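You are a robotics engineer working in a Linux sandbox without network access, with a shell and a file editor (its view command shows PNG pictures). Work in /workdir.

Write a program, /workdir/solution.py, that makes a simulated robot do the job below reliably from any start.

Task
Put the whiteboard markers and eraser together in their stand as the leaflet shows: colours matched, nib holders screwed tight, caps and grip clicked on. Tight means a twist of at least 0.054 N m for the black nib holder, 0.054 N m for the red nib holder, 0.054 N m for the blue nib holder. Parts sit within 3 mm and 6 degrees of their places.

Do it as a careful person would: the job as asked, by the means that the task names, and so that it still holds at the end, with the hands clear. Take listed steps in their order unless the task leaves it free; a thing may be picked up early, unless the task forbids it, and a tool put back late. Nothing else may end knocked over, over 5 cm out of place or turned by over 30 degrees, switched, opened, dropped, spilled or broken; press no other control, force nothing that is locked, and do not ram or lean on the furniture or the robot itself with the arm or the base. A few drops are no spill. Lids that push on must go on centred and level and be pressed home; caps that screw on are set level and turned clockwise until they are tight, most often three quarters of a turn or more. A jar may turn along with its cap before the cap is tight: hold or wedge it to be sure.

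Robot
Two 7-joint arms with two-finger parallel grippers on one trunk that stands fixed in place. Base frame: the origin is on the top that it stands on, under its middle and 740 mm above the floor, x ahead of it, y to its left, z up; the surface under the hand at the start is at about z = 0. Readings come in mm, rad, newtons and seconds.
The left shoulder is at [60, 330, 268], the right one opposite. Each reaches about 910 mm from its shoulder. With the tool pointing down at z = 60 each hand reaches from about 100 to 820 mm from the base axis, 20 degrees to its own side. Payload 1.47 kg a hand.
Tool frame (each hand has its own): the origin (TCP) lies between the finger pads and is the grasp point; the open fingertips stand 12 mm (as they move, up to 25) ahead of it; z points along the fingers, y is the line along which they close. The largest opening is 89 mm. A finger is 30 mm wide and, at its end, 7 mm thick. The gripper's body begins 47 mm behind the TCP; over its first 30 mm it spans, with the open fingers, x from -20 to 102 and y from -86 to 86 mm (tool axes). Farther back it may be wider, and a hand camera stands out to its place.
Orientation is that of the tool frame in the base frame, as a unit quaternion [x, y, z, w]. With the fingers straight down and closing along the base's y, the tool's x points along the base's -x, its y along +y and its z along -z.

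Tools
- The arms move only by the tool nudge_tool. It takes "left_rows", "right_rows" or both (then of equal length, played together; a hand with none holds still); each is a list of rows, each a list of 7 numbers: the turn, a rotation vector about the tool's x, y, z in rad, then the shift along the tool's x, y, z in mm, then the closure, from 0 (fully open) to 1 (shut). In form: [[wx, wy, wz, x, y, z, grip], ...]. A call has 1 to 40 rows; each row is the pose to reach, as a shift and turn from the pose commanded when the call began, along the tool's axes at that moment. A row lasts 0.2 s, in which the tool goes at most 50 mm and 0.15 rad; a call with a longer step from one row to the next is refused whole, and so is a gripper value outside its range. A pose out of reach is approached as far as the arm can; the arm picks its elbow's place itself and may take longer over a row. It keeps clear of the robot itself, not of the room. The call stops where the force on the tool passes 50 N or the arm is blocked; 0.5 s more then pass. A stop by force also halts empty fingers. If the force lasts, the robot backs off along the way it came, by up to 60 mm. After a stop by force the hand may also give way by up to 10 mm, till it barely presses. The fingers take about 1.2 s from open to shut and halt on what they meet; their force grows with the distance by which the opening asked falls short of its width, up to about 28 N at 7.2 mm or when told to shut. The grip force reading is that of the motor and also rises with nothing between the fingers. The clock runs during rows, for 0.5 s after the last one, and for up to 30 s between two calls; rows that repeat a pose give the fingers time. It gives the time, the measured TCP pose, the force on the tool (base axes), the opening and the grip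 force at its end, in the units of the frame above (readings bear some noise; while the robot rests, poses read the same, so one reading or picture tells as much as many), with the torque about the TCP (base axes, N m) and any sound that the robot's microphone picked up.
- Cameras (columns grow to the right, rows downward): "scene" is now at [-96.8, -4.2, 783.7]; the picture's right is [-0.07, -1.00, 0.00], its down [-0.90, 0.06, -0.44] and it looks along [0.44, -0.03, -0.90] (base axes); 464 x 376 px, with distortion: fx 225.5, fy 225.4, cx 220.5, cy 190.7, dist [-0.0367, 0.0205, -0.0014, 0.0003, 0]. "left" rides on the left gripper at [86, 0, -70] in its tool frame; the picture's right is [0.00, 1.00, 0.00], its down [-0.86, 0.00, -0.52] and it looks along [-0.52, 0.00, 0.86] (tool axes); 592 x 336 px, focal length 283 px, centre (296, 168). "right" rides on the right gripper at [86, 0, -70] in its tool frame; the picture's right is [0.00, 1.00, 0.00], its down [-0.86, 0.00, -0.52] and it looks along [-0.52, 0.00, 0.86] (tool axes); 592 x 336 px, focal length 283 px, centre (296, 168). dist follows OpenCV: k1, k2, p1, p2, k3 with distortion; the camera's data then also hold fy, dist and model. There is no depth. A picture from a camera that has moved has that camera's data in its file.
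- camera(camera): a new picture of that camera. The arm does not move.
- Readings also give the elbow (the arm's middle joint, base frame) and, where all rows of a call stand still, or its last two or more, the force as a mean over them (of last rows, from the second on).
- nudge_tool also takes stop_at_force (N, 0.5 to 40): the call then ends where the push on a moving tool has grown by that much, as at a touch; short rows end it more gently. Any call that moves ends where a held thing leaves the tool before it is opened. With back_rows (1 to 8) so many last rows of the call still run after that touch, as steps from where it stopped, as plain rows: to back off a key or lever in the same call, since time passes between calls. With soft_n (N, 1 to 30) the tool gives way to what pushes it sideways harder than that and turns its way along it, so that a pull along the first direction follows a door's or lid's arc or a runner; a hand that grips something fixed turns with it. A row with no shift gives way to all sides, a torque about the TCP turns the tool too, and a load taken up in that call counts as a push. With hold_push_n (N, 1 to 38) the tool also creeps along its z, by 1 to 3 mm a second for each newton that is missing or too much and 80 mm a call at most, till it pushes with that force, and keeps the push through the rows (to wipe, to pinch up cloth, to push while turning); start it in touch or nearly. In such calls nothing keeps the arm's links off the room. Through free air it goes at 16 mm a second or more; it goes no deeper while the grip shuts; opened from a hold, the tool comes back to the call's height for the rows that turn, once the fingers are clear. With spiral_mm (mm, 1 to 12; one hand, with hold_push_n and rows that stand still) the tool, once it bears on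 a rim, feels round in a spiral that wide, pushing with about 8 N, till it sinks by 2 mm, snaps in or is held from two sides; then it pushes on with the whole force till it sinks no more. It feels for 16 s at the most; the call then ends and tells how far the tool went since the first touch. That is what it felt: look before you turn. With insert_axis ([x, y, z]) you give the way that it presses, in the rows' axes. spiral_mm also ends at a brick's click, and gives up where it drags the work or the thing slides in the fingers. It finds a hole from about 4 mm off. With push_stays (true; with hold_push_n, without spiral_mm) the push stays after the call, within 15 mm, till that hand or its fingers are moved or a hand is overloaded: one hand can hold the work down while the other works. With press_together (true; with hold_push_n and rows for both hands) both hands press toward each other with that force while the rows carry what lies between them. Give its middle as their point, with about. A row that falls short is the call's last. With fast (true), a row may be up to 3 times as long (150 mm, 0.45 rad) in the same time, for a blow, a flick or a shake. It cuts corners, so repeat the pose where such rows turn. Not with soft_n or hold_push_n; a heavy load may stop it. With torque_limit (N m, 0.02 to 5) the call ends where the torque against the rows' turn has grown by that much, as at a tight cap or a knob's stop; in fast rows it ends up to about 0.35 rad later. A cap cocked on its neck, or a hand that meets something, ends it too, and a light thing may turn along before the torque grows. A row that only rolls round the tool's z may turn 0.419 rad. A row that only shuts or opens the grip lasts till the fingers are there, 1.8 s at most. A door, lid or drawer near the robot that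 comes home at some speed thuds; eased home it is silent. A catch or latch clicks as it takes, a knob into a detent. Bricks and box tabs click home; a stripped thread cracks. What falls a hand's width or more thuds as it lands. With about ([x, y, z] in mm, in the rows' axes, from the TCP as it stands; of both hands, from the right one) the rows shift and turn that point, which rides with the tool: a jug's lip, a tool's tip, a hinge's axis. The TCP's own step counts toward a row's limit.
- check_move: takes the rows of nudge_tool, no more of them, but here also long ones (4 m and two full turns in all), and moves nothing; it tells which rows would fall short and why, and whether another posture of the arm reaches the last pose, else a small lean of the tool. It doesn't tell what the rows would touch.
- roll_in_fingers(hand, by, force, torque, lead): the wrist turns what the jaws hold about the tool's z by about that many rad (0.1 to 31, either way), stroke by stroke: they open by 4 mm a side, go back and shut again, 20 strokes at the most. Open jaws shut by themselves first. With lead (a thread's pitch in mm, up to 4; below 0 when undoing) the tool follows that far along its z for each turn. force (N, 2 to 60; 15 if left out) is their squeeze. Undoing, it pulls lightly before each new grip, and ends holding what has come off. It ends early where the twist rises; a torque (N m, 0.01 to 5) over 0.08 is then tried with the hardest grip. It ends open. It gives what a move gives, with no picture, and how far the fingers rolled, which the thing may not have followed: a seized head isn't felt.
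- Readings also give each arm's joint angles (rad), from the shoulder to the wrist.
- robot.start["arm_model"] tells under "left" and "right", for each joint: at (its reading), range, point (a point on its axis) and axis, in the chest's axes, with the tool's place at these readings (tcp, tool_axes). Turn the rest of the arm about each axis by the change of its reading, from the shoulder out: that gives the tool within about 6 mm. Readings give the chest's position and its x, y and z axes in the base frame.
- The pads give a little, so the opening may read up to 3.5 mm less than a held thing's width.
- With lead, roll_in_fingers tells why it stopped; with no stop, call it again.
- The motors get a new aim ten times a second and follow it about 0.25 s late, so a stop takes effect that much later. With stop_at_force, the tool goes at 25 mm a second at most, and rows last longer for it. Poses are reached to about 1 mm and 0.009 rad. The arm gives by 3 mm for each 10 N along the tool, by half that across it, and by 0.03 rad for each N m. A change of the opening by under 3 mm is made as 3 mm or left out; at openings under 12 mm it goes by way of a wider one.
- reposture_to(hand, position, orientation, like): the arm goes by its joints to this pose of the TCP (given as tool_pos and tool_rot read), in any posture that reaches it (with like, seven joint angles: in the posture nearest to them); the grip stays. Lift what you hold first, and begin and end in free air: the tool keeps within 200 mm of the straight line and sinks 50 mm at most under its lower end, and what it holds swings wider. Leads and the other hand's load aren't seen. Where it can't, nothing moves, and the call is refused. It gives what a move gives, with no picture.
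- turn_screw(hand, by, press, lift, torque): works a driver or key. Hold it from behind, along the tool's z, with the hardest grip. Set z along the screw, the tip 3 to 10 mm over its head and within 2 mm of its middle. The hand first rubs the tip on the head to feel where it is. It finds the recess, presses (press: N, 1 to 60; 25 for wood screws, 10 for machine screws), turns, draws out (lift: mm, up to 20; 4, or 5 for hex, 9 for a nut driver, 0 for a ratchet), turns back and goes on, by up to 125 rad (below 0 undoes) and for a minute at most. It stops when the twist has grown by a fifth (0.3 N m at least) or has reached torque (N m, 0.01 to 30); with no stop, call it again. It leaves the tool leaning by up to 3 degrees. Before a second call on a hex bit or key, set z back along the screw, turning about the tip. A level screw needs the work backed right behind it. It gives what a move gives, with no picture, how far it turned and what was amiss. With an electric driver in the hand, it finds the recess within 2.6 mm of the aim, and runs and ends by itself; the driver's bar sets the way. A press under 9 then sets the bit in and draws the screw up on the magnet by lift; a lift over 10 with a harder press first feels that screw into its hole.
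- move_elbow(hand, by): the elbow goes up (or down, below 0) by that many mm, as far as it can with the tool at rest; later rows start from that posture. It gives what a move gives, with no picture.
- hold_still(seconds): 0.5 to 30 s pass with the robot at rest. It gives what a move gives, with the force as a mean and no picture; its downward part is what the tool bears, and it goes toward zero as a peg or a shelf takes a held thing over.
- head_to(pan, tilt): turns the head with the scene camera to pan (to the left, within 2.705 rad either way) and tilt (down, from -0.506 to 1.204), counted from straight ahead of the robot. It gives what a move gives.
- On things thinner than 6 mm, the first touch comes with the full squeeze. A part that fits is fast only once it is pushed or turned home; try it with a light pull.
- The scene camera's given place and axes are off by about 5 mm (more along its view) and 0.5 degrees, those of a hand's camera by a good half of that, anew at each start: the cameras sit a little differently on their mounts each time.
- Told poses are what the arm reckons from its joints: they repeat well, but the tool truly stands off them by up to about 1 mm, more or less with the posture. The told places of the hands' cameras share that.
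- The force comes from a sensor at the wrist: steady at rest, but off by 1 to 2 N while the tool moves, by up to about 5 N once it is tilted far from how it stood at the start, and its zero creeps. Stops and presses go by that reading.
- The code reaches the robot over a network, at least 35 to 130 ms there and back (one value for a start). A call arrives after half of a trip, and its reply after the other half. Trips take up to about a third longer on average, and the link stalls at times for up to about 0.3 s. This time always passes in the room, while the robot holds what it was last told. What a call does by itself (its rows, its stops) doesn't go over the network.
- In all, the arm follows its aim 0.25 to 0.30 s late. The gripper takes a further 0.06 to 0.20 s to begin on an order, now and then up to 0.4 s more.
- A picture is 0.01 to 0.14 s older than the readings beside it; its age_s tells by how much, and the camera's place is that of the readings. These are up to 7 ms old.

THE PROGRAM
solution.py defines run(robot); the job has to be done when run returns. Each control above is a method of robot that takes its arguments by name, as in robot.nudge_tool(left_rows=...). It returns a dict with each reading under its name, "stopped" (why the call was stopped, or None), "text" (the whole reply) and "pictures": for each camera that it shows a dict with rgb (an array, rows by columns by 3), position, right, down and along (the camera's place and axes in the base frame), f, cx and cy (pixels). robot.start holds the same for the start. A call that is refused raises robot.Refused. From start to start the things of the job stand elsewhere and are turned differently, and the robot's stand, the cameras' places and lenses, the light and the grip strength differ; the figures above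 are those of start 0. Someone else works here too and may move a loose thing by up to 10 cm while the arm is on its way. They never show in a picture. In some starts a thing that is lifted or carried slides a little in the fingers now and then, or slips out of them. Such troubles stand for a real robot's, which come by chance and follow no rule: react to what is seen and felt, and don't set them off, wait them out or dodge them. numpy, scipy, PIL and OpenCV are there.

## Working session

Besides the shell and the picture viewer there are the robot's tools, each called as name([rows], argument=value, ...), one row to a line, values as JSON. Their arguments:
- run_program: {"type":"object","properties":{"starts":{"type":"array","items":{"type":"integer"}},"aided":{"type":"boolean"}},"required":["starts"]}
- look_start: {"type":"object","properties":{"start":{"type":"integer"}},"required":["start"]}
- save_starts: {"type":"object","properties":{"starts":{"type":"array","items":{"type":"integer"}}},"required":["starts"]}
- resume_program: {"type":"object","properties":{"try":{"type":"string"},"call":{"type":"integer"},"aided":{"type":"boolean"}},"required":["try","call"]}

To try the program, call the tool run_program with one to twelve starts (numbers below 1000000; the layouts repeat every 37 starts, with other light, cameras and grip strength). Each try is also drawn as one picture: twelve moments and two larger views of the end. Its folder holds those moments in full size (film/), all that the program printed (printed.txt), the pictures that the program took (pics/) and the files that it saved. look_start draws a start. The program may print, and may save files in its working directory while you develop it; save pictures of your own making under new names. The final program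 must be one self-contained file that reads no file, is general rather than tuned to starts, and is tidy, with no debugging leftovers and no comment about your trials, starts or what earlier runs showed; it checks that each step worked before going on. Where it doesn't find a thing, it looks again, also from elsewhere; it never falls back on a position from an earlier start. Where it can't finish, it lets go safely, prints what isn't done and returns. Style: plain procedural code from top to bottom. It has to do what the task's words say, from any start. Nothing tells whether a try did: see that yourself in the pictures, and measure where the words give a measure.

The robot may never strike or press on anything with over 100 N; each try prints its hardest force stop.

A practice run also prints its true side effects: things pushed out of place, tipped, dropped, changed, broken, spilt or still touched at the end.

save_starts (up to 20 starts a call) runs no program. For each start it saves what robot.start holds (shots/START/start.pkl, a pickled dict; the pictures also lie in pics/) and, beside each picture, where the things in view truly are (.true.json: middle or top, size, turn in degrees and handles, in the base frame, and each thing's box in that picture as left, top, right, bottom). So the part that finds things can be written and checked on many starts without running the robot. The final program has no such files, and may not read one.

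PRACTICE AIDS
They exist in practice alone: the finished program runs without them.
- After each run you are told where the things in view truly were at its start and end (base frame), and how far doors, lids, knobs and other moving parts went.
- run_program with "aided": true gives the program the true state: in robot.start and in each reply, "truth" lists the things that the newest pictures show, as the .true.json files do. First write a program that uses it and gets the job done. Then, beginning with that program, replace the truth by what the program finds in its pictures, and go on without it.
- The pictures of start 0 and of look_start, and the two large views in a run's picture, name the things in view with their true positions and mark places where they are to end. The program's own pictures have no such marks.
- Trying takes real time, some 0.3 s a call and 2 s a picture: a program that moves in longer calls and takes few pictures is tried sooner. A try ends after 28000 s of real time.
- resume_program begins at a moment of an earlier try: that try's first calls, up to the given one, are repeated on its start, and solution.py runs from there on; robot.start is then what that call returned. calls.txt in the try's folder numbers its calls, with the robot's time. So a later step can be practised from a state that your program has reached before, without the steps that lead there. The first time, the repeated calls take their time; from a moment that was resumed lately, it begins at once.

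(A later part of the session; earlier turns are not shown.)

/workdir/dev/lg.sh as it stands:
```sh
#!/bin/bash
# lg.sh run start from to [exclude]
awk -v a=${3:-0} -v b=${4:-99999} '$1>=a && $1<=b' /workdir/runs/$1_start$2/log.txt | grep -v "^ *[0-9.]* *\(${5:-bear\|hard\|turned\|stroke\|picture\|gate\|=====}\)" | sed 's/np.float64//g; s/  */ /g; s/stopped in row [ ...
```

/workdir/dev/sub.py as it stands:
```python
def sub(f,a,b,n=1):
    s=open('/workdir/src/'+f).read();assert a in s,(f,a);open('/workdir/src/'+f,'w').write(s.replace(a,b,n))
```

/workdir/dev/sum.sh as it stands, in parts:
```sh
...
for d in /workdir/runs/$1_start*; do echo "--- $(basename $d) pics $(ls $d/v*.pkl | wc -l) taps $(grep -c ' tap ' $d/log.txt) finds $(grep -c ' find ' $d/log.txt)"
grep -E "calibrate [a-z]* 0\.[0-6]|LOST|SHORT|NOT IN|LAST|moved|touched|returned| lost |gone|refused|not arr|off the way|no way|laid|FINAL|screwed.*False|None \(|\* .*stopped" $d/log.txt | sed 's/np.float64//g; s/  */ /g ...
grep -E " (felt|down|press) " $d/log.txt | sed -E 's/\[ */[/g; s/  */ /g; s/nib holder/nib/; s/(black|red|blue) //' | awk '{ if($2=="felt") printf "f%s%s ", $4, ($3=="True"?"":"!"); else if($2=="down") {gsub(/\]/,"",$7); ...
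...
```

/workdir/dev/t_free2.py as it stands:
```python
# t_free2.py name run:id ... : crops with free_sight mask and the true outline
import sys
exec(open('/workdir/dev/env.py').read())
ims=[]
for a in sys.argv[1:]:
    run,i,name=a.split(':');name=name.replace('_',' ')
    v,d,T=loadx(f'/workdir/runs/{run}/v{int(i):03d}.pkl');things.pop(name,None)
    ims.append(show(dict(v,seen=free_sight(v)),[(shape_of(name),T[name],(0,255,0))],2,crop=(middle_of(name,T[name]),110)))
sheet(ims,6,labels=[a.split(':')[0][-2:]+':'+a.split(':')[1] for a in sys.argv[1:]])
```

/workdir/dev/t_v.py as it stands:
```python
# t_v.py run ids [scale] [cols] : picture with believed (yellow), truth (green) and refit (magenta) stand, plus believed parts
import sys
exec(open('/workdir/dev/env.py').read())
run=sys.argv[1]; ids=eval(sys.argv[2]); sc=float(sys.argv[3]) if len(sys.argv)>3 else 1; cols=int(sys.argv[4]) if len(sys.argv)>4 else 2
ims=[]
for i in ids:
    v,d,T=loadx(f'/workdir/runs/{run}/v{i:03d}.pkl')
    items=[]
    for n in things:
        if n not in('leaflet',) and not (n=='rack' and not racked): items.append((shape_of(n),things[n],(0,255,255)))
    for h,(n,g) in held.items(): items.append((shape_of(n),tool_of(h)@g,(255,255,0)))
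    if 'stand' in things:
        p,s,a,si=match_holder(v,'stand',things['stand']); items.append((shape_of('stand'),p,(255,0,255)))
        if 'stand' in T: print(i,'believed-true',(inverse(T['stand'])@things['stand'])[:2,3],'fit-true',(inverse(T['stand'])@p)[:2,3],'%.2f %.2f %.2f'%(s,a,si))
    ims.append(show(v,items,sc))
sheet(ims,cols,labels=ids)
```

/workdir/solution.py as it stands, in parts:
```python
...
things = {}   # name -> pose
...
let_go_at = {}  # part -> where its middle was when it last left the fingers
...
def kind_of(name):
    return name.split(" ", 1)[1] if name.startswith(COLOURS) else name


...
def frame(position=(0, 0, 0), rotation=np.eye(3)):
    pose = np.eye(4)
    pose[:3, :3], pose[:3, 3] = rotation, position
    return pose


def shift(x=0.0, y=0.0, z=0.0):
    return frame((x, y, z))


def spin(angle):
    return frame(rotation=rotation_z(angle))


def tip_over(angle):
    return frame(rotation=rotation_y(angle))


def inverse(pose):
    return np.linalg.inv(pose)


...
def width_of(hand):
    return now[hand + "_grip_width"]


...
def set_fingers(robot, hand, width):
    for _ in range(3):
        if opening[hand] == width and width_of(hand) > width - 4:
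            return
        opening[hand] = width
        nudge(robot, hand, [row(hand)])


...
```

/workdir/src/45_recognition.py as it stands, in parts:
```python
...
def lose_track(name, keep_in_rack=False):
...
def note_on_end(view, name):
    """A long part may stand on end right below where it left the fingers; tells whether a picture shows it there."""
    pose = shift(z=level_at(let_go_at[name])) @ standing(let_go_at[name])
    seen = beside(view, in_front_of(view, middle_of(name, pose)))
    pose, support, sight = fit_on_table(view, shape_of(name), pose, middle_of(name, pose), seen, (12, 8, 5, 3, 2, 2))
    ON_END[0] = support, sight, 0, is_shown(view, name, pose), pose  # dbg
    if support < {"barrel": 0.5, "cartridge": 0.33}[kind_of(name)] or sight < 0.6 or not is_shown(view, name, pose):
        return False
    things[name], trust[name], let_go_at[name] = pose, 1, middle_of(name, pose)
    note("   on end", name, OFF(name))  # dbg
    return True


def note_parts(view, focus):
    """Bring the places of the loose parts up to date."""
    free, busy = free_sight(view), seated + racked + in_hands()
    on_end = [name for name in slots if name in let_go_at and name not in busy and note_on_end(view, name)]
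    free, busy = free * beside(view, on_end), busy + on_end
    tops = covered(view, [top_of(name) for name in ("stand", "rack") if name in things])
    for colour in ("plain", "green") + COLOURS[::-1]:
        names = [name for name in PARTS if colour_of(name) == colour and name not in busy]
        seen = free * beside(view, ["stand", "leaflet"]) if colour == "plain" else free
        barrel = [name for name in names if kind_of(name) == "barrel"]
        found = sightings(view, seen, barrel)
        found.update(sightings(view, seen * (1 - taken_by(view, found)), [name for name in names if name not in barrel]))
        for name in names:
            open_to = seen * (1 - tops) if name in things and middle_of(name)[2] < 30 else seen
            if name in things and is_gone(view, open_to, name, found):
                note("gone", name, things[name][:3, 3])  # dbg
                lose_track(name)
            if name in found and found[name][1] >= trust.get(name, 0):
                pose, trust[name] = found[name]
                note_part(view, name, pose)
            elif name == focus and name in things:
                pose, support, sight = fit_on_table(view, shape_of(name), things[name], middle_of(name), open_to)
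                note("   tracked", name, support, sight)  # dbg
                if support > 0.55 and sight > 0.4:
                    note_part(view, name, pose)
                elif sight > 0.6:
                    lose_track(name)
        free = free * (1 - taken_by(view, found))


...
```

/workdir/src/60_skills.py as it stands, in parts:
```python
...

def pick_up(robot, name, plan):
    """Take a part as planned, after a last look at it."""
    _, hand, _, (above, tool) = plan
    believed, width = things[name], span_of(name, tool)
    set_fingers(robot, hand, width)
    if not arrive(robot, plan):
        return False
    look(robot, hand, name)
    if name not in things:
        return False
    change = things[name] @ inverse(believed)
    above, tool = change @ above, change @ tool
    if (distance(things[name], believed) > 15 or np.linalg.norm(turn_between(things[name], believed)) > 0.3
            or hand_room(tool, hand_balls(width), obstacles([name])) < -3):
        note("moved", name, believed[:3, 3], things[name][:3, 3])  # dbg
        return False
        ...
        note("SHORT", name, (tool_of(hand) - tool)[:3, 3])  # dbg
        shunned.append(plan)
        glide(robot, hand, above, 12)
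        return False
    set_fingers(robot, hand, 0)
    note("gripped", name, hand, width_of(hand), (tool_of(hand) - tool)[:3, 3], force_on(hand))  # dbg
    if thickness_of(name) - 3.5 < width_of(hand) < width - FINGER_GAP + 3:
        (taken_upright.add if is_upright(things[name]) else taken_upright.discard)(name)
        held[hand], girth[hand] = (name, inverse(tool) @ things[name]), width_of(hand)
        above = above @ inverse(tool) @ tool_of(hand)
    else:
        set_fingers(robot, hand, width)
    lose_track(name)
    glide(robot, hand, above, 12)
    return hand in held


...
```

```bash
cd /workdir; for s in 66 78; do echo "#### $s"; grep -E "=====|DROP|LOST|plan |gripped|down |laid|LAST|NOT IN|rake|FINAL|returned|SHORT|not arrived|moved|touched|on end|\* " runs/037_start$s/log.txt | sed 's/np.float64//g; s/  */ /g' | cut -c1-110 | awk '/DROP/{c=1} c{print}' | head -50; done
```

```text
#### 66
 40.9 DROP black barrel 0 [687.5 158.3 173.6]
 43.9 LOST black barrel [687.7 158.4 173.6]
 51.7 plan black barrel None (0.0, (0.41), (0.26))
 69.2 plan black barrel left (1.0, (1.76), (1.24))
 85.2 on end black barrel ['[-2. 3.2 -0. ]']
 85.2 plan black barrel left (0.0, (0.61), (0.26))
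 95.7 on end black barrel ['[-0.1 1.1 -0. ]']
 102.7 gripped black barrel left 20.4 [-0.31 0.34 -0.3 ] [ 0.1 -0.1 0.1]
 115.6 down barrel True [ 0.67 -0.09 23.8 ] [ 1. -0.2 -0.5] 20.4
 122.1 * nudge_tool stopped in row 2 (left hand): it sank and bears again, or is held from two sides; the comm
 123.2 down barrel True [ 2.17 0.31 -0.2 ] [0.3 0. 0.4] 20.4
 126.4 ===== red barrel
 126.4 plan red barrel left (0.0, (0.19), (0.2))
 138.7 gripped red barrel left 20.4 [-0.39 -0.18 0. ] [0. 0.3 0.3]
 151.5 down barrel True [ 0.07 -1.04 26.5 ] [-0.2 0. -0.3] 20.4
 175.3 down barrel True [-3.83 -3.14 -0.1 ] [-0.4 -0.3 0.1] 20.4
 178.6 ===== blue barrel
 178.6 plan blue barrel left (0.0, (0.64), (0.31))
 189.5 gripped blue barrel left 20.4 [-0.39 0.05 -0.7 ] [0.3 0. 0.3]
 202.0 down barrel True [-0.25 0.17 27.3 ] [-0.1 -0.3 1.1] 20.4
 207.0 * nudge_tool stopped in row 2 (left hand): it sank and bears again, or is held from two sides; the comm
 208.0 down barrel True [ 1.55 -0.93 -0.8 ] [-0.4 -0.1 0.9] 20.4
 211.4 ===== black cartridge
 211.4 plan black cartridge left (0.0, (0.21), (0.25))
 223.5 gripped black cartridge left 12.0 [-0.4 0.25 0.66] [0. 0.5 0.3]
 229.0 DROP black cartridge 1 [483.8 237.3 247.6]
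 232.0 LOST black cartridge [483.8 237.2 247.5]
 236.2 plan black cartridge None (0.0, (0.21), (0.25))
 249.6 gripped black cartridge left 12.0 [ 1.15 -0.72 2.54] [-0.4 0.4 5.3]
 277.0 LAST RESORT black cartridge [498.4 -70. 100.7]
 293.3 plan black cartridge left (0.2, (0.49), (0.53))
 316.1 plan black cartridge left (0.2, (0.49), (0.53))
 338.9 plan black cartridge left (0.2, (0.49), (0.53))
 359.6 plan black cartridge left (0.2, (0.49), (0.53))
 381.8 plan black cartridge left (0.2, (0.49), (0.53))
 398.3 plan black cartridge left (0.2, (0.49), (0.53))
 407.8 ===== red cartridge
 407.8 plan red cartridge left (0.45, (0.3), (0.34))
 423.9 gripped red cartridge left 12.0 [ 0.25 -0.08 -0.28] [0.1 0.1 0.2]
 440.2 down cartridge False [ 0.61 0.14 -0.06] [ 0. -0.1 -0.2] 12.0
 444.2 ===== blue cartridge
 444.2 plan blue cartridge left (0.0, (0.37), (0.34))
 459.7 gripped blue cartridge left 11.7 [ 0.11 0.6 -0.64] [0.3 0.1 0.3]
 476.1 down cartridge False [ 0.17 -0.6 0.76] [-1. 0.5 0.5] 11.7
 480.9 ===== black cartridge
 480.9 plan black cartridge left (0.2, (0.45), (0.57))
 494.3 plan black cartridge left (0.2, (0.49), (0.53))
 513.7 plan black cartridge left (0.2, (0.49), (0.53))
 532.0 plan black cartridge left (0.2, (0.49), (0.53))
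 553.2 plan black cartridge left (0.2, (0.49), (0.53))
#### 78
 146.7 DROP blue barrel 1 [247.7 53.1 154.4]
 149.6 LOST blue barrel [247.7 53.1 154.2]
 232.6 plan blue barrel None (0.0, (0.53), (0.24))
 446.8 ===== blue barrel
 643.8 ===== black cartridge
 643.8 plan black cartridge left (0.0, (0.16), (0.52))
 656.0 gripped black cartridge left 11.7 [ 0.3 0.39 -0.24] [-0.3 -0.3 1.9]
 672.5 down cartridge False [ 0.81 -0.33 -0.14] [-0.6 -0.4 -0.3] 11.7
 676.6 ===== red cartridge
 676.6 plan red cartridge left (0.0, (0.2), (0.33))
 689.3 gripped red cartridge left 12.1 [-0.43 1.21 -0.74] [-0.3 -1.8 0.8]
 706.4 down cartridge False [ 0.14 0.03 -0.04] [ 0.5 -0.6 -0.1] 12.1
 710.3 ===== blue cartridge
 710.3 ===== blue cartridge
 718.0 FINAL ['black barrel', 'red barrel', 'black cartridge', 'red cartridge']
```

```bash
cd /workdir; W=120 dev/lg.sh 037 66 228 340 'bear\|follow' | head -70;  W=120 dev/lg.sh 037 78 146 260 'bear\|follow\|noted' | head -40
```

```text
 229.0 DROP black cartridge 1 [483.8 237.3 247.6]
 230.4 hold black cartridge [ 0.68 86.12 187.87] 90 w 44.7 
 232.0 hold black cartridge [ 0.71 86.03 187.77] 90 w 0.0 
 232.0 LOST black cartridge [483.8 237.2 247.5]
 232.0 find 1 black cartridge spot [475. 200. 10.] doubt 1301
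 236.2 picture 23 left
 236.2 shown black cartridge 0.51
 236.2 shown black cartridge 1.00
 236.2 shade blue cap 0.60 0.54
 236.2 noted blue cap ['[ 1.5 2.5 -0.5]'] r 277 oriented
 236.2 noted black cartridge ['[ 0.7 2.3 -0. ]'] r 263 
 236.2 plan black cartridge None (0.0, (0.21), (0.25))
 241.3 picture 24 left
 241.3 noted blue cap ['[ 2.1 0.6 -0.5]'] r 159 oriented
 241.3 tracked black cartridge 0.6 0.96045197740113
 241.3 noted black cartridge ['[ 1.1 1.7 -0. ]'] r 176 
 249.6 gripped black cartridge left 12.0 [ 1.15 -0.72 2.54] [-0.4 0.4 5.3]
 252.2 hold black cartridge [3.27 0.43 1.86] 0 w 12.0 
 255.4 hold black cartridge [2.54 0.51 2.08] 0 w 12.0 reposture_to
 255.4 picture 25 left
 255.4 noted black nib holder ['[2.6 2.3 0.1]'] r 258 
 255.4 bare 0.070 20610.0
 258.0 hold black cartridge [2.5 0.43 1.99] 0 w 12.0 
 260.0 hold black cartridge [2.94 0.77 1.65] 0 w 12.0 reposture_to
 260.0 picture 26 left
 260.0 noted grip ['[3.7 3.9 0. ]'] r 297 
 260.0 noted blue nib holder ['[2.6 0.4 0.1]'] r 245 
 260.0 noted black nib holder ['[1.7 2. 0.1]'] r 207 
 260.0 bare 0.072 20757.0
 262.1 hold black cartridge [2.39 0.16 1.92] -0 w 12.0 
 267.2 hold black cartridge [2.88 0.71 2.09] 0 w 12.0 reposture_to
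 267.2 picture 27 left
 267.2 bare 0.066 20952.0
 269.1 hold black cartridge [2.75 0.52 2.34] 0 w 12.0 
 273.7 hold black cartridge [2.92 0.37 2.31] -0 w 12.0 reposture_to
 275.1 hold black cartridge [ 2.81 -0.16 1.79] -0 w 12.0 reposture_to
 275.1 picture 28 left
 275.1 noted red nib holder ['[-3.1 -0.3 0.1]'] r 242 
 275.1 bare 0.066 20882.0
 277.0 hold black cartridge [3.86 0.03 2.52] 0 w 12.0 
 277.0 LAST RESORT black cartridge [498.4 -70. 100.7]
 280.7 hold black cartridge [3.57 0.58 1.88] 0 w 12.0 
 284.7 find 1 black cartridge spot [550. -50. 10.] doubt 1296
 293.3 picture 29 right
 293.3 shown black cartridge 0.00
 293.3 noted red nib holder ['[-2.5 2.2 0.1]'] r 259 
 293.3 noted black cartridge ['[-1.8 1.7 -0. ]'] r 294 
 293.3 plan black cartridge left (0.2, (0.49), (0.53))
 304.6 picture 30 left
 304.6 shown black cartridge 0.00
 304.6 tracked black cartridge 0.5 0.9924812030075187
 304.6 find 1 black cartridge spot [550. -75. 10.] doubt 1297
 316.1 picture 31 right
 316.1 shown black cartridge 0.04
 316.1 noted red nib holder ['[-2.3 2.7 0.1]'] r 263 
 316.1 noted black cartridge ['[-1.6 2.2 -0. ]'] r 293 
 316.1 plan black cartridge left (0.2, (0.49), (0.53))
 329.1 picture 32 left
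 329.1 shown black cartridge 0.00
 329.1 tracked black cartridge 0.4621212121212121 0.9924812030075187
 329.1 find 1 black cartridge spot [550. -75. 10.] doubt 1297
 338.9 picture 33 right
 338.9 shown black cartridge 0.05
 338.9 shown black cartridge 0.05
 338.9 noted red nib holder ['[-2.2 3.2 0.1]'] r 264 
 338.9 noted black cartridge ['[-1.4 2.5 -0. ]'] r 293 
 338.9 plan black cartridge left (0.2, (0.49), (0.53))
 146.7 DROP blue barrel 1 [247.7 53.1 154.4]
 148.0 hold blue barrel [-0.42 0.77 55. ] -0 w 44.9 
 149.6 hold blue barrel [-0.42 0.77 54.9 ] -0 w 0.0 
 149.6 LOST blue barrel [247.7 53.1 154.2]
 149.6 find 1 blue barrel spot [200. 50. 10.] doubt 1709
 153.4 picture 21 left
 153.4 shown blue barrel 0.02
 153.4 shown blue barrel 0.98
 153.4 find 1 blue barrel spot [325. 200. 10.] doubt 1590
 159.1 picture 22 left
 159.1 shown blue barrel 0.04
 159.1 find 1 blue barrel spot [ 300. -150. 10.] doubt 1478
 164.1 picture 23 left
 164.1 find 1 blue barrel spot [ 50. 175. 10.] doubt 1257
 169.5 picture 24 left
 169.5 shown blue barrel 0.00
 169.5 shown blue barrel 1.00
 169.5 find 1 blue barrel spot [500. 0. 10.] doubt 1205
 175.4 picture 25 left
 175.4 find 1 blue barrel spot [125. 475. 10.] doubt 1164
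 181.2 picture 26 left
 181.2 find 1 blue barrel spot [200. -50. 10.] doubt 997
 189.5 picture 27 left
 189.5 find 1 blue barrel spot [300. 50. 10.] doubt 981
 193.8 picture 28 left
 193.8 find 1 blue barrel spot [625. 350. 10.] doubt 967
 196.9 picture 29 left
 196.9 find 1 blue barrel spot [200. 100. 10.] doubt 734
 208.1 picture 30 right
 208.1 find 1 blue barrel spot [575. 0. 10.] doubt 722
   (+1)
 213.1 picture 31 right
 213.1 shown blue barrel 0.00
 213.1 find 1 blue barrel spot [ 200. -475. 10.] doubt 714
 218.3 picture 32 right
 218.3 find 1 blue barrel spot [200. 0. 10.] doubt 530
 232.6 picture 33 left
 232.6 plan blue barrel None (0.0, (0.53), (0.24))
 252.9 picture 34 right
 252.9 gone blue barrel [363.35 161.82 10.5 ]
```

```bash
cd /workdir; python3 dev/t_v.py 037_start66 "[24,25,30,31]" 1.1 2 >/dev/null; cp view/a.png view/b.png; python3 dev/t_free2.py 037_start78:{21,22,23,24,27,29}:blue_barrel; python3 - <<'EOF'
import cv2,numpy as np
a=cv2.imread('/workdir/view/a.png');b=cv2.imread('/workdir/view/b.png')
w=max(a.shape[1],b.shape[1]);p=lambda i:np.pad(i,((0,0),(0,w-i.shape[1]),(0,0)))
cv2.imwrite('/workdir/view/a.png',np.vstack([p(b),p(a)]))
EOF
OMP_NUM_THREADS=1 python3 dev/t_end.py 037_start78
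```

```text
037_start78 blue barrel True 0/14 21:(0.28 1.00 0.00 T e2) 22:(0.56 0.92 0.00 N e1) 24:(0.30 0.99 0.00 T e2) 31:(0.51 0.80 0.00 N e2) 38:(0.25 0.99 0.00 T e2) 48:(0.55 0.85 0.00 N e1) 53:(0.28 0.99 0.00 T e2) 62:(0.43 0.99 0.00 T e1) 79:(0.36 0.99 0.00 T e1)
```

View /workdir/view/a.png

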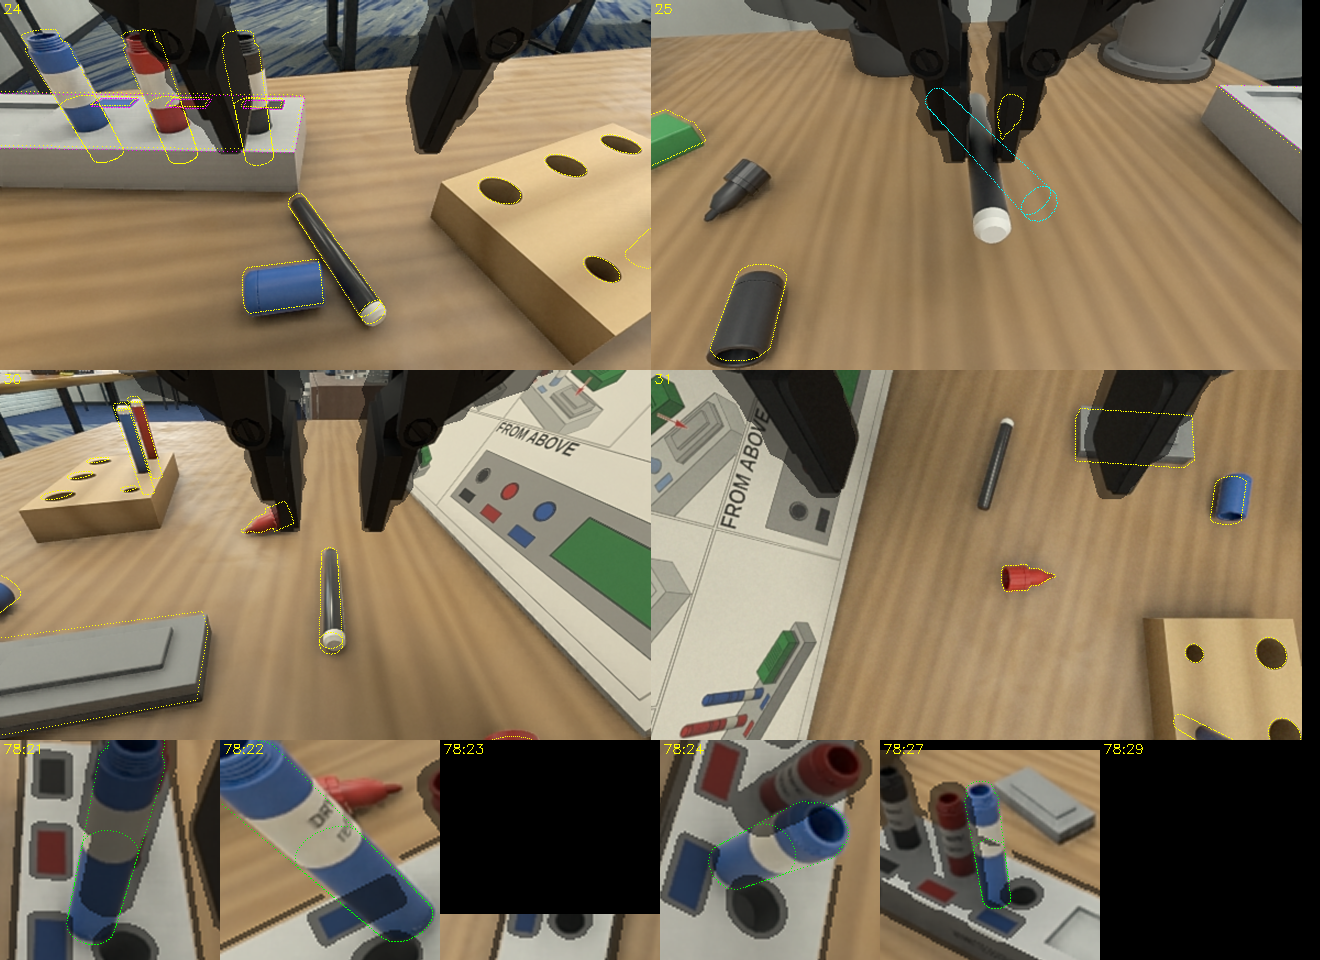

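```bash
cd /workdir; python3 - <<'EOF'
exec(open('/workdir/dev/sub.py').read())
sub('45_recognition.py','''support < {"barrel": 0.5, "cartridge": 0.33}[kind_of(name)] or sight''','''support < 0.24 or sight''')
sub('45_recognition.py','''                if support > 0.55 and sight > 0.4:
                    note_part''','''                if support > (0.38 if name in slots else 0.55) and sight > 0.4:
                    note_part''')
sub('60_skills.py','''def pick_up(robot, name, plan):''','''def squeezed(grasp):
    """A part that lay askew between the fingers is turned into line with them."""
    origin, axis = grasp[:3, 3], grasp[:3, 2]
    if abs(axis[1]) < 0.15:
        return grasp
    pivot = origin - axis * origin[1] / axis[1]
    return frame(pivot, Rotation.align_vectors([axis * (1, 0, 1)], [axis])[0].as_matrix()) @ shift(*-pivot) @ grasp


def pick_up(robot, name, plan):''')
sub('60_skills.py','''(name, inverse(tool) @ things[name]), width_of(hand)''','''(name, squeezed(inverse(tool) @ things[name])), width_of(hand)''')
sub('60_skills.py','''        set_fingers(robot, hand, width)
    lose_track(name)
''','''        set_fingers(robot, hand, width)
    lose_track(name)
    let_go_at.pop(name, None)
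''')
EOF
OMP_NUM_THREADS=1 python3 dev/t_end.py 036 037| cut -d' ' -f1-5 | tr '\n' ';'; python3 - <<'EOF'
exec(open('/workdir/dev/env.py').read())
g=frame((-30,-15,20))@spin(0.5)@tip_over(np.pi/2);print(squeezed(g))
EOF
dev/build.sh; cat dev/exp_drop.py >> solution.py
```

```text
036_start63 red barrel False 0/1;036_start63 blue cartridge True 16/18;036_start64 red barrel True 7/9;036_start64 black cartridge True 18/26;036_start65 black barrel False 0/1;036_start65 blue cartridge True 12/14;036_start65 blue cartridge False 0/2;036_start66 black barrel True 14/22;036_start66 black barrel False 1/12;036_start68 blue barrel True 4/5;036_start68 blue cartridge False 0/2;036_start69 red barrel True 1/2;036_start69 red barrel False 0/3;036_start69 black cartridge True 15/20;036_start73 black barrel True 4/4;036_start73 blue cartridge False 0/2;036_start75 black barrel False 0/2;036_start75 red cartridge True 11/26;037_start63 red barrel True 5/10;037_start63 blue cartridge True 2/2;037_start64 red barrel True 1/3;037_start64 black cartridge True 2/3;037_start66 black barrel True 2/5;037_start66 black cartridge False 0/2;037_start69 red barrel True 2/2;037_start69 black cartridge True 4/6;037_start75 black barrel True 2/2;037_start75 black barrel False 0/2;037_start75 red cartridge True 4/9;037_start78 blue barrel True 11/14;[[  0.     0.     1.   -33.83]
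 [  0.     1.    -0.     0.  ]
 [ -1.     0.     0.    20.  ]
 [  0.     0.     0.     1.  ]]
2134 solution.py
```

run_program(starts=[66,78,80,81,83,84], aided=true)

```text
start 66: the program ran to its end; ended at 315 s after 169 calls; force stops 0; side effects: none; picture: runs/038_start66/film.png
truly, at the start (base frame, mm): marker stand middle [367.0, 284.0, 18.0], turned 168.0 degrees; black marker barrel middle [665.0, 171.0, 48.0], turned -167.0 degrees; black ink cartridge middle [624.0, 105.0, 49.0], turned -167.0 degrees; red marker barrel middle [612.0, 159.0, 48.0], turned -167.0 degrees; red ink cartridge middle [731.0, 129.0, 49.0], turned -167.0 degrees; blue marker barrel middle [719.0, 184.0, 48.0], turned -167.0 degrees; blue ink cartridge middle [678.0, 117.0, 49.0], turned -167.0 degrees; felt pad middle [443.0, 46.0, 9.0], turned -81.0 degrees; black nib holder middle [249.0, -103.0, 9.0], turned -72.0 degrees; black marker cap middle [342.0, -61.0, 11.0], turned 3.0 degrees; red nib holder middle [592.0, -20.0, 9.0], turned 108.0 degrees; red marker cap middle [382.0, -127.0, 11.0], turned -5.0 degrees; blue nib holder middle [191.0, 101.0, 9.0], turned 11.0 degrees; blue marker cap middle [484.0, 135.0, 11.0], turned -3.0 degrees; eraser grip middle [193.0, -206.0, 10.0], turned 140.0 degrees; refill rack middle [671.0, 144.0, 15.0], turned -167.0 degrees
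truly, at the end (base frame, mm): marker stand middle [361.0, 281.0, 18.0], turned 166.0 degrees; black marker barrel middle [476.0, 244.0, 51.0], turned -156.0 degrees; black ink cartridge middle [494.0, 169.0, 6.0], turned 38.0 degrees; red marker barrel middle [419.0, 259.0, 51.0], turned 169.0 degrees; red ink cartridge middle [419.0, 258.0, 56.0], turned -82.0 degrees; blue marker barrel middle [363.0, 273.0, 51.0], turned 170.0 degrees; blue ink cartridge middle [364.0, 273.0, 56.0], turned -167.0 degrees; felt pad middle [443.0, 46.0, 9.0], turned -81.0 degrees; black nib holder middle [249.0, -103.0, 9.0], turned -72.0 degrees; black marker cap middle [342.0, -61.0, 11.0], turned 3.0 degrees; red nib holder middle [592.0, -20.0, 9.0], turned 108.0 degrees; red marker cap middle [382.0, -127.0, 11.0], turned -5.0 degrees; blue nib holder middle [191.0, 101.0, 9.0], turned 11.0 degrees; blue marker cap middle [484.0, 135.0, 11.0], turned -3.0 degrees; eraser grip middle [193.0, -206.0, 10.0], turned 140.0 degrees; leaflet middle [620.0, -269.0, 133.0], turned -176.0 degrees

start 78: the program ran to its end; ended at 404 s after 217 calls; force stops 0; side effects: none; picture: runs/038_start78/film.png
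truly, at the start (base frame, mm): marker stand middle [253.0, 36.0, 18.0], turned -91.0 degrees; black marker barrel middle [322.0, 360.0, 48.0], turned -71.0 degrees; black ink cartridge middle [393.0, 327.0, 49.0], turned -71.0 degrees; red marker barrel middle [340.0, 308.0, 48.0], turned -71.0 degrees; red ink cartridge middle [357.0, 431.0, 49.0], turned -71.0 degrees; blue marker barrel middle [304.0, 412.0, 48.0], turned -71.0 degrees; blue ink cartridge middle [375.0, 379.0, 49.0], turned -71.0 degrees; felt pad middle [400.0, 118.0, 9.0], turned -107.0 degrees; black nib holder middle [324.0, -378.0, 9.0], turned -129.0 degrees; black marker cap middle [216.0, -227.0, 11.0], turned 140.0 degrees; red nib holder middle [118.0, 57.0, 9.0], turned 119.0 degrees; red marker cap middle [373.0, -147.0, 11.0], turned -116.0 degrees; blue nib holder middle [444.0, -212.0, 9.0], turned 147.0 degrees; blue marker cap middle [93.0, -114.0, 11.0], turned 102.0 degrees; eraser grip middle [301.0, -227.0, 10.0], turned -79.0 degrees; refill rack middle [348.0, 370.0, 15.0], turned -71.0 degrees
truly, at the end (base frame, mm): marker stand middle [253.0, 36.0, 18.0], turned -91.0 degrees; black marker barrel middle [263.0, 156.0, 51.0], turned -11.0 degrees; black ink cartridge middle [263.0, 156.0, 56.0], turned -103.0 degrees; red marker barrel middle [262.0, 98.0, 51.0], turned -107.0 degrees; red ink cartridge middle [261.0, 98.0, 56.0], turned -121.0 degrees; blue marker barrel middle [261.0, 40.0, 51.0], turned -124.0 degrees; blue ink cartridge middle [261.0, 40.0, 56.0], turned -5.0 degrees; felt pad middle [400.0, 118.0, 9.0], turned -107.0 degrees; black nib holder middle [324.0, -378.0, 9.0], turned -129.0 degrees; black marker cap middle [216.0, -227.0, 11.0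], turned 140.0 degrees; red nib holder middle [118.0, 57.0, 9.0], turned 119.0 degrees; red marker cap middle [373.0, -147.0, 11.0], turned -116.0 degrees; blue nib holder middle [444.0, -212.0, 9.0], turned 147.0 degrees; blue marker cap middle [93.0, -114.0, 11.0], turned 102.0 degrees; eraser grip middle [301.0, -227.0, 10.0], turned -79.0 degrees

start 80: the program ran to its end; ended at 423 s after 235 calls; force stops 0; side effects: none; picture: runs/038_start80/film.png
truly, at the start (base frame, mm): marker stand middle [248.0, 180.0, 18.0], turned -175.0 degrees; black marker barrel middle [250.0, 345.0, 48.0], turned -57.0 degrees; black ink cartridge middle [326.0, 329.0, 49.0], turned -57.0 degrees; red marker barrel middle [279.0, 298.0, 48.0], turned -57.0 degrees; blue ink cartridge middle [297.0, 375.0, 49.0], turned -57.0 degrees; felt pad middle [131.0, -97.0, 9.0], turned -11.0 degrees; black nib holder middle [114.0, -4.0, 9.0], turned -180.0 degrees; black marker cap middle [249.0, -22.0, 11.0], turned 72.0 degrees; red nib holder middle [252.0, -163.0, 9.0], turned -59.0 degrees; red marker cap middle [185.0, 21.0, 11.0], turned 22.0 degrees; blue nib holder middle [259.0, -310.0, 9.0], turned 162.0 degrees; blue marker cap middle [229.0, -241.0, 11.0], turned -90.0 degrees; eraser grip middle [472.0, -144.0, 10.0], turned -57.0 degrees; leaflet middle [569.0, 166.0, 133.0], turned -97.0 degrees; refill rack middle [273.0, 360.0, 15.0], turned -57.0 degrees
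truly, at the end (base frame, mm): marker stand middle [248.0, 180.0, 18.0], turned -175.0 degrees; black marker barrel middle [368.0, 183.0, 51.0], turned 47.0 degrees; red marker barrel middle [310.0, 178.0, 51.0], turned -71.0 degrees; red ink cartridge middle [310.0, 178.0, 56.0], turned -104.0 degrees; blue marker barrel middle [253.0, 173.0, 51.0], turned -100.0 degrees; blue ink cartridge middle [253.0, 173.0, 56.0], turned -100.0 degrees; felt pad middle [131.0, -97.0, 9.0], turned -11.0 degrees; black nib holder middle [114.0, -4.0, 9.0], turned -180.0 degrees; black marker cap middle [249.0, -22.0, 11.0], turned 72.0 degrees; red nib holder middle [252.0, -163.0, 9.0], turned -59.0 degrees; red marker cap middle [185.0, 21.0, 11.0], turned 22.0 degrees; blue nib holder middle [259.0, -310.0, 9.0], turned 162.0 degrees; blue marker cap middle [229.0, -241.0, 11.0], turned -90.0 degrees; eraser grip middle [472.0, -144.0, 10.0], turned -57.0 degrees

start 81: the program ran to its end; ended at 344 s after 182 calls; force stops 0; side effects: none; picture: runs/038_start81/film.png
truly, at the start (base frame, mm): marker stand middle [318.0, 179.0, 18.0], turned -171.0 degrees; black marker barrel middle [189.0, 358.0, 48.0], turned -64.0 degrees; black ink cartridge middle [264.0, 334.0, 49.0], turned -64.0 degrees; red marker barrel middle [213.0, 309.0, 48.0], turned -64.0 degrees; red ink cartridge middle [215.0, 432.0, 49.0], turned -64.0 degrees; blue marker barrel middle [165.0, 408.0, 48.0], turned -64.0 degrees; blue ink cartridge middle [240.0, 383.0, 49.0], turned -64.0 degrees; felt pad middle [387.0, -40.0, 9.0], turned 163.0 degrees; black nib holder middle [314.0, -262.0, 9.0], turned 146.0 degrees; black marker cap middle [143.0, -71.0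, 11.0], turned -151.0 degrees; red nib holder middle [433.0, 70.0, 9.0], turned -2.0 degrees; red marker cap middle [294.0, -153.0, 11.0], turned 138.0 degrees; blue nib holder middle [327.0, 51.0, 9.0], turned 29.0 degrees; blue marker cap middle [152.0, 81.0, 11.0], turned 12.0 degrees; eraser grip middle [390.0, -159.0, 10.0], turned 128.0 degrees; leaflet middle [620.0, 47.0, 133.0], turned -82.0 degrees
truly, at the end (base frame, mm): marker stand middle [318.0, 179.0, 18.0], turned -171.0 degrees; black marker barrel middle [438.0, 189.0, 51.0], turned -94.0 degrees; red marker barrel middle [380.0, 180.0, 51.0], turned -79.0 degrees; red ink cartridge middle [381.0, 180.0, 56.0], turned -84.0 degrees; blue marker barrel middle [323.0, 172.0, 51.0], turned -11.0 degrees; blue ink cartridge middle [323.0, 171.0, 56.0], turned -109.0 degrees; felt pad middle [387.0, -40.0, 9.0], turned 163.0 degrees; black nib holder middle [314.0, -262.0, 9.0], turned 146.0 degrees; black marker cap middle [143.0, -71.0, 11.0], turned -151.0 degrees; red nib holder middle [433.0, 70.0, 9.0], turned -2.0 degrees; red marker cap middle [294.0, -153.0, 11.0], turned 138.0 degrees; blue nib holder middle [327.0, 51.0, 9.0], turned 29.0 degrees; blue marker cap middle [152.0, 81.0, 11.0], turned 12.0 degrees; eraser grip middle [390.0, -159.0, 10.0], turned 128.0 degrees

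start 83: the program ran to its end; ended at 716 s after 362 calls; force stops 0; side effects: none; picture: runs/038_start83/film.png
truly, at the start (base frame, mm): marker stand middle [278.0, 74.0, 18.0], turned -94.0 degrees; black marker barrel middle [229.0, 339.0, 48.0], turned -86.0 degrees; black ink cartridge middle [289.0, 288.0, 49.0], turned -86.0 degrees; red marker barrel middle [233.0, 284.0, 48.0], turned -86.0 degrees; red ink cartridge middle [282.0, 398.0, 49.0], turned -86.0 degrees; blue marker barrel middle [226.0, 394.0, 48.0], turned -86.0 degrees; blue ink cartridge middle [285.0, 343.0, 49.0], turned -86.0 degrees; felt pad middle [398.0, 186.0, 9.0], turned 5.0 degrees; black nib holder middle [112.0, -105.0, 9.0], turned 94.0 degrees; black marker cap middle [312.0, -197.0, 11.0], turned 72.0 degrees; red nib holder middle [276.0, -148.0, 9.0], turned -152.0 degrees; red marker cap middle [253.0, -357.0, 11.0], turned 24.0 degrees; blue nib holder middle [396.0, 42.0, 9.0], turned 91.0 degrees; blue marker cap middle [309.0, -269.0, 11.0], turned -161.0 degrees; eraser grip middle [385.0, -180.0, 10.0], turned -69.0 degrees; leaflet middle [610.0, 149.0, 133.0], turned -102.0 degrees
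truly, at the end (base frame, mm): marker stand middle [278.0, 74.0, 18.0], turned -94.0 degrees; black marker barrel middle [144.0, 309.0, 10.0], turned -161.0 degrees; black ink cartridge middle [291.0, 287.0, 49.0], turned -85.0 degrees; red marker barrel middle [291.0, 136.0, 51.0], turned -93.0 degrees; red ink cartridge middle [291.0, 135.0, 56.0], turned 169.0 degrees; blue marker barrel middle [286.0, 77.0, 51.0], turned -139.0 degrees; blue ink cartridge middle [286.0, 77.0, 56.0], turned -138.0 degrees; felt pad middle [398.0, 186.0, 9.0], turned 5.0 degrees; black nib holder middle [-26.0, -162.0, 9.0], turned -70.0 degrees; black marker cap middle [312.0, -197.0, 11.0], turned 72.0 degrees; red nib holder middle [276.0, -148.0, 9.0], turned -152.0 degrees; red marker cap middle [253.0, -357.0, 11.0], turned 24.0 degrees; blue nib holder middle [396.0, 42.0, 9.0], turned 91.0 degrees; blue marker cap middle [309.0, -269.0, 11.0], turned -161.0 degrees; eraser grip middle [385.0, -180.0, 10.0], turned -69.0 degrees

start 84: the program ran to its end; ended at 403 s after 206 calls; force stops 0; side effects: none; picture: runs/038_start84/film.png
truly, at the start (base frame, mm): marker stand middle [269.0, -17.0, 18.0], turned -96.0 degrees; black marker barrel middle [284.0, 238.0, 48.0], turned -58.0 degrees; black ink cartridge middle [361.0, 221.0, 49.0], turned -58.0 degrees; red marker barrel middle [314.0, 191.0, 48.0], turned -58.0 degrees; red ink cartridge middle [303.0, 314.0, 49.0], turned -58.0 degrees; blue marker barrel middle [255.0, 284.0, 48.0], turned -58.0 degrees; blue ink cartridge middle [332.0, 268.0, 49.0], turned -58.0 degrees; felt pad middle [396.0, 84.0, 9.0], turned 38.0 degrees; black nib holder middle [205.0, -241.0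, 9.0], turned -40.0 degrees; black marker cap middle [343.0, -228.0, 11.0], turned -88.0 degrees; red nib holder middle [273.0, -305.0, 9.0], turned -89.0 degrees; red marker cap middle [124.0, -161.0, 11.0], turned -165.0 degrees; blue nib holder middle [164.0, -60.0, 9.0], turned 137.0 degrees; blue marker cap middle [456.0, -169.0, 11.0], turned 157.0 degrees; eraser grip middle [395.0, -405.0, 10.0], turned -46.0 degrees; refill rack middle [308.0, 253.0, 15.0], turned -58.0 degrees
truly, at the end (base frame, mm): marker stand middle [266.0, -22.0, 18.0], turned -96.0 degrees; black marker barrel middle [287.0, 96.0, 51.0], turned -151.0 degrees; black ink cartridge middle [286.0, 97.0, 56.0], turned -58.0 degrees; red marker barrel middle [280.0, 39.0, 51.0], turned -99.0 degrees; red ink cartridge middle [280.0, 39.0, 56.0], turned -108.0 degrees; blue marker barrel middle [274.0, -18.0, 51.0], turned -65.0 degrees; blue ink cartridge middle [274.0, -19.0, 56.0], turned -109.0 degrees; felt pad middle [396.0, 84.0, 9.0], turned 38.0 degrees; black nib holder middle [205.0, -241.0, 9.0], turned -40.0 degrees; black marker cap middle [343.0, -228.0, 11.0], turned -88.0 degrees; red nib holder middle [273.0, -305.0, 9.0], turned -89.0 degrees; red marker cap middle [124.0, -161.0, 11.0], turned -165.0 degrees; blue nib holder middle [164.0, -60.0, 9.0], turned 137.0 degrees; blue marker cap middle [456.0, -169.0, 11.0], turned 157.0 degrees; eraser grip middle [395.0, -405.0, 10.0], turned -46.0 degrees
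```

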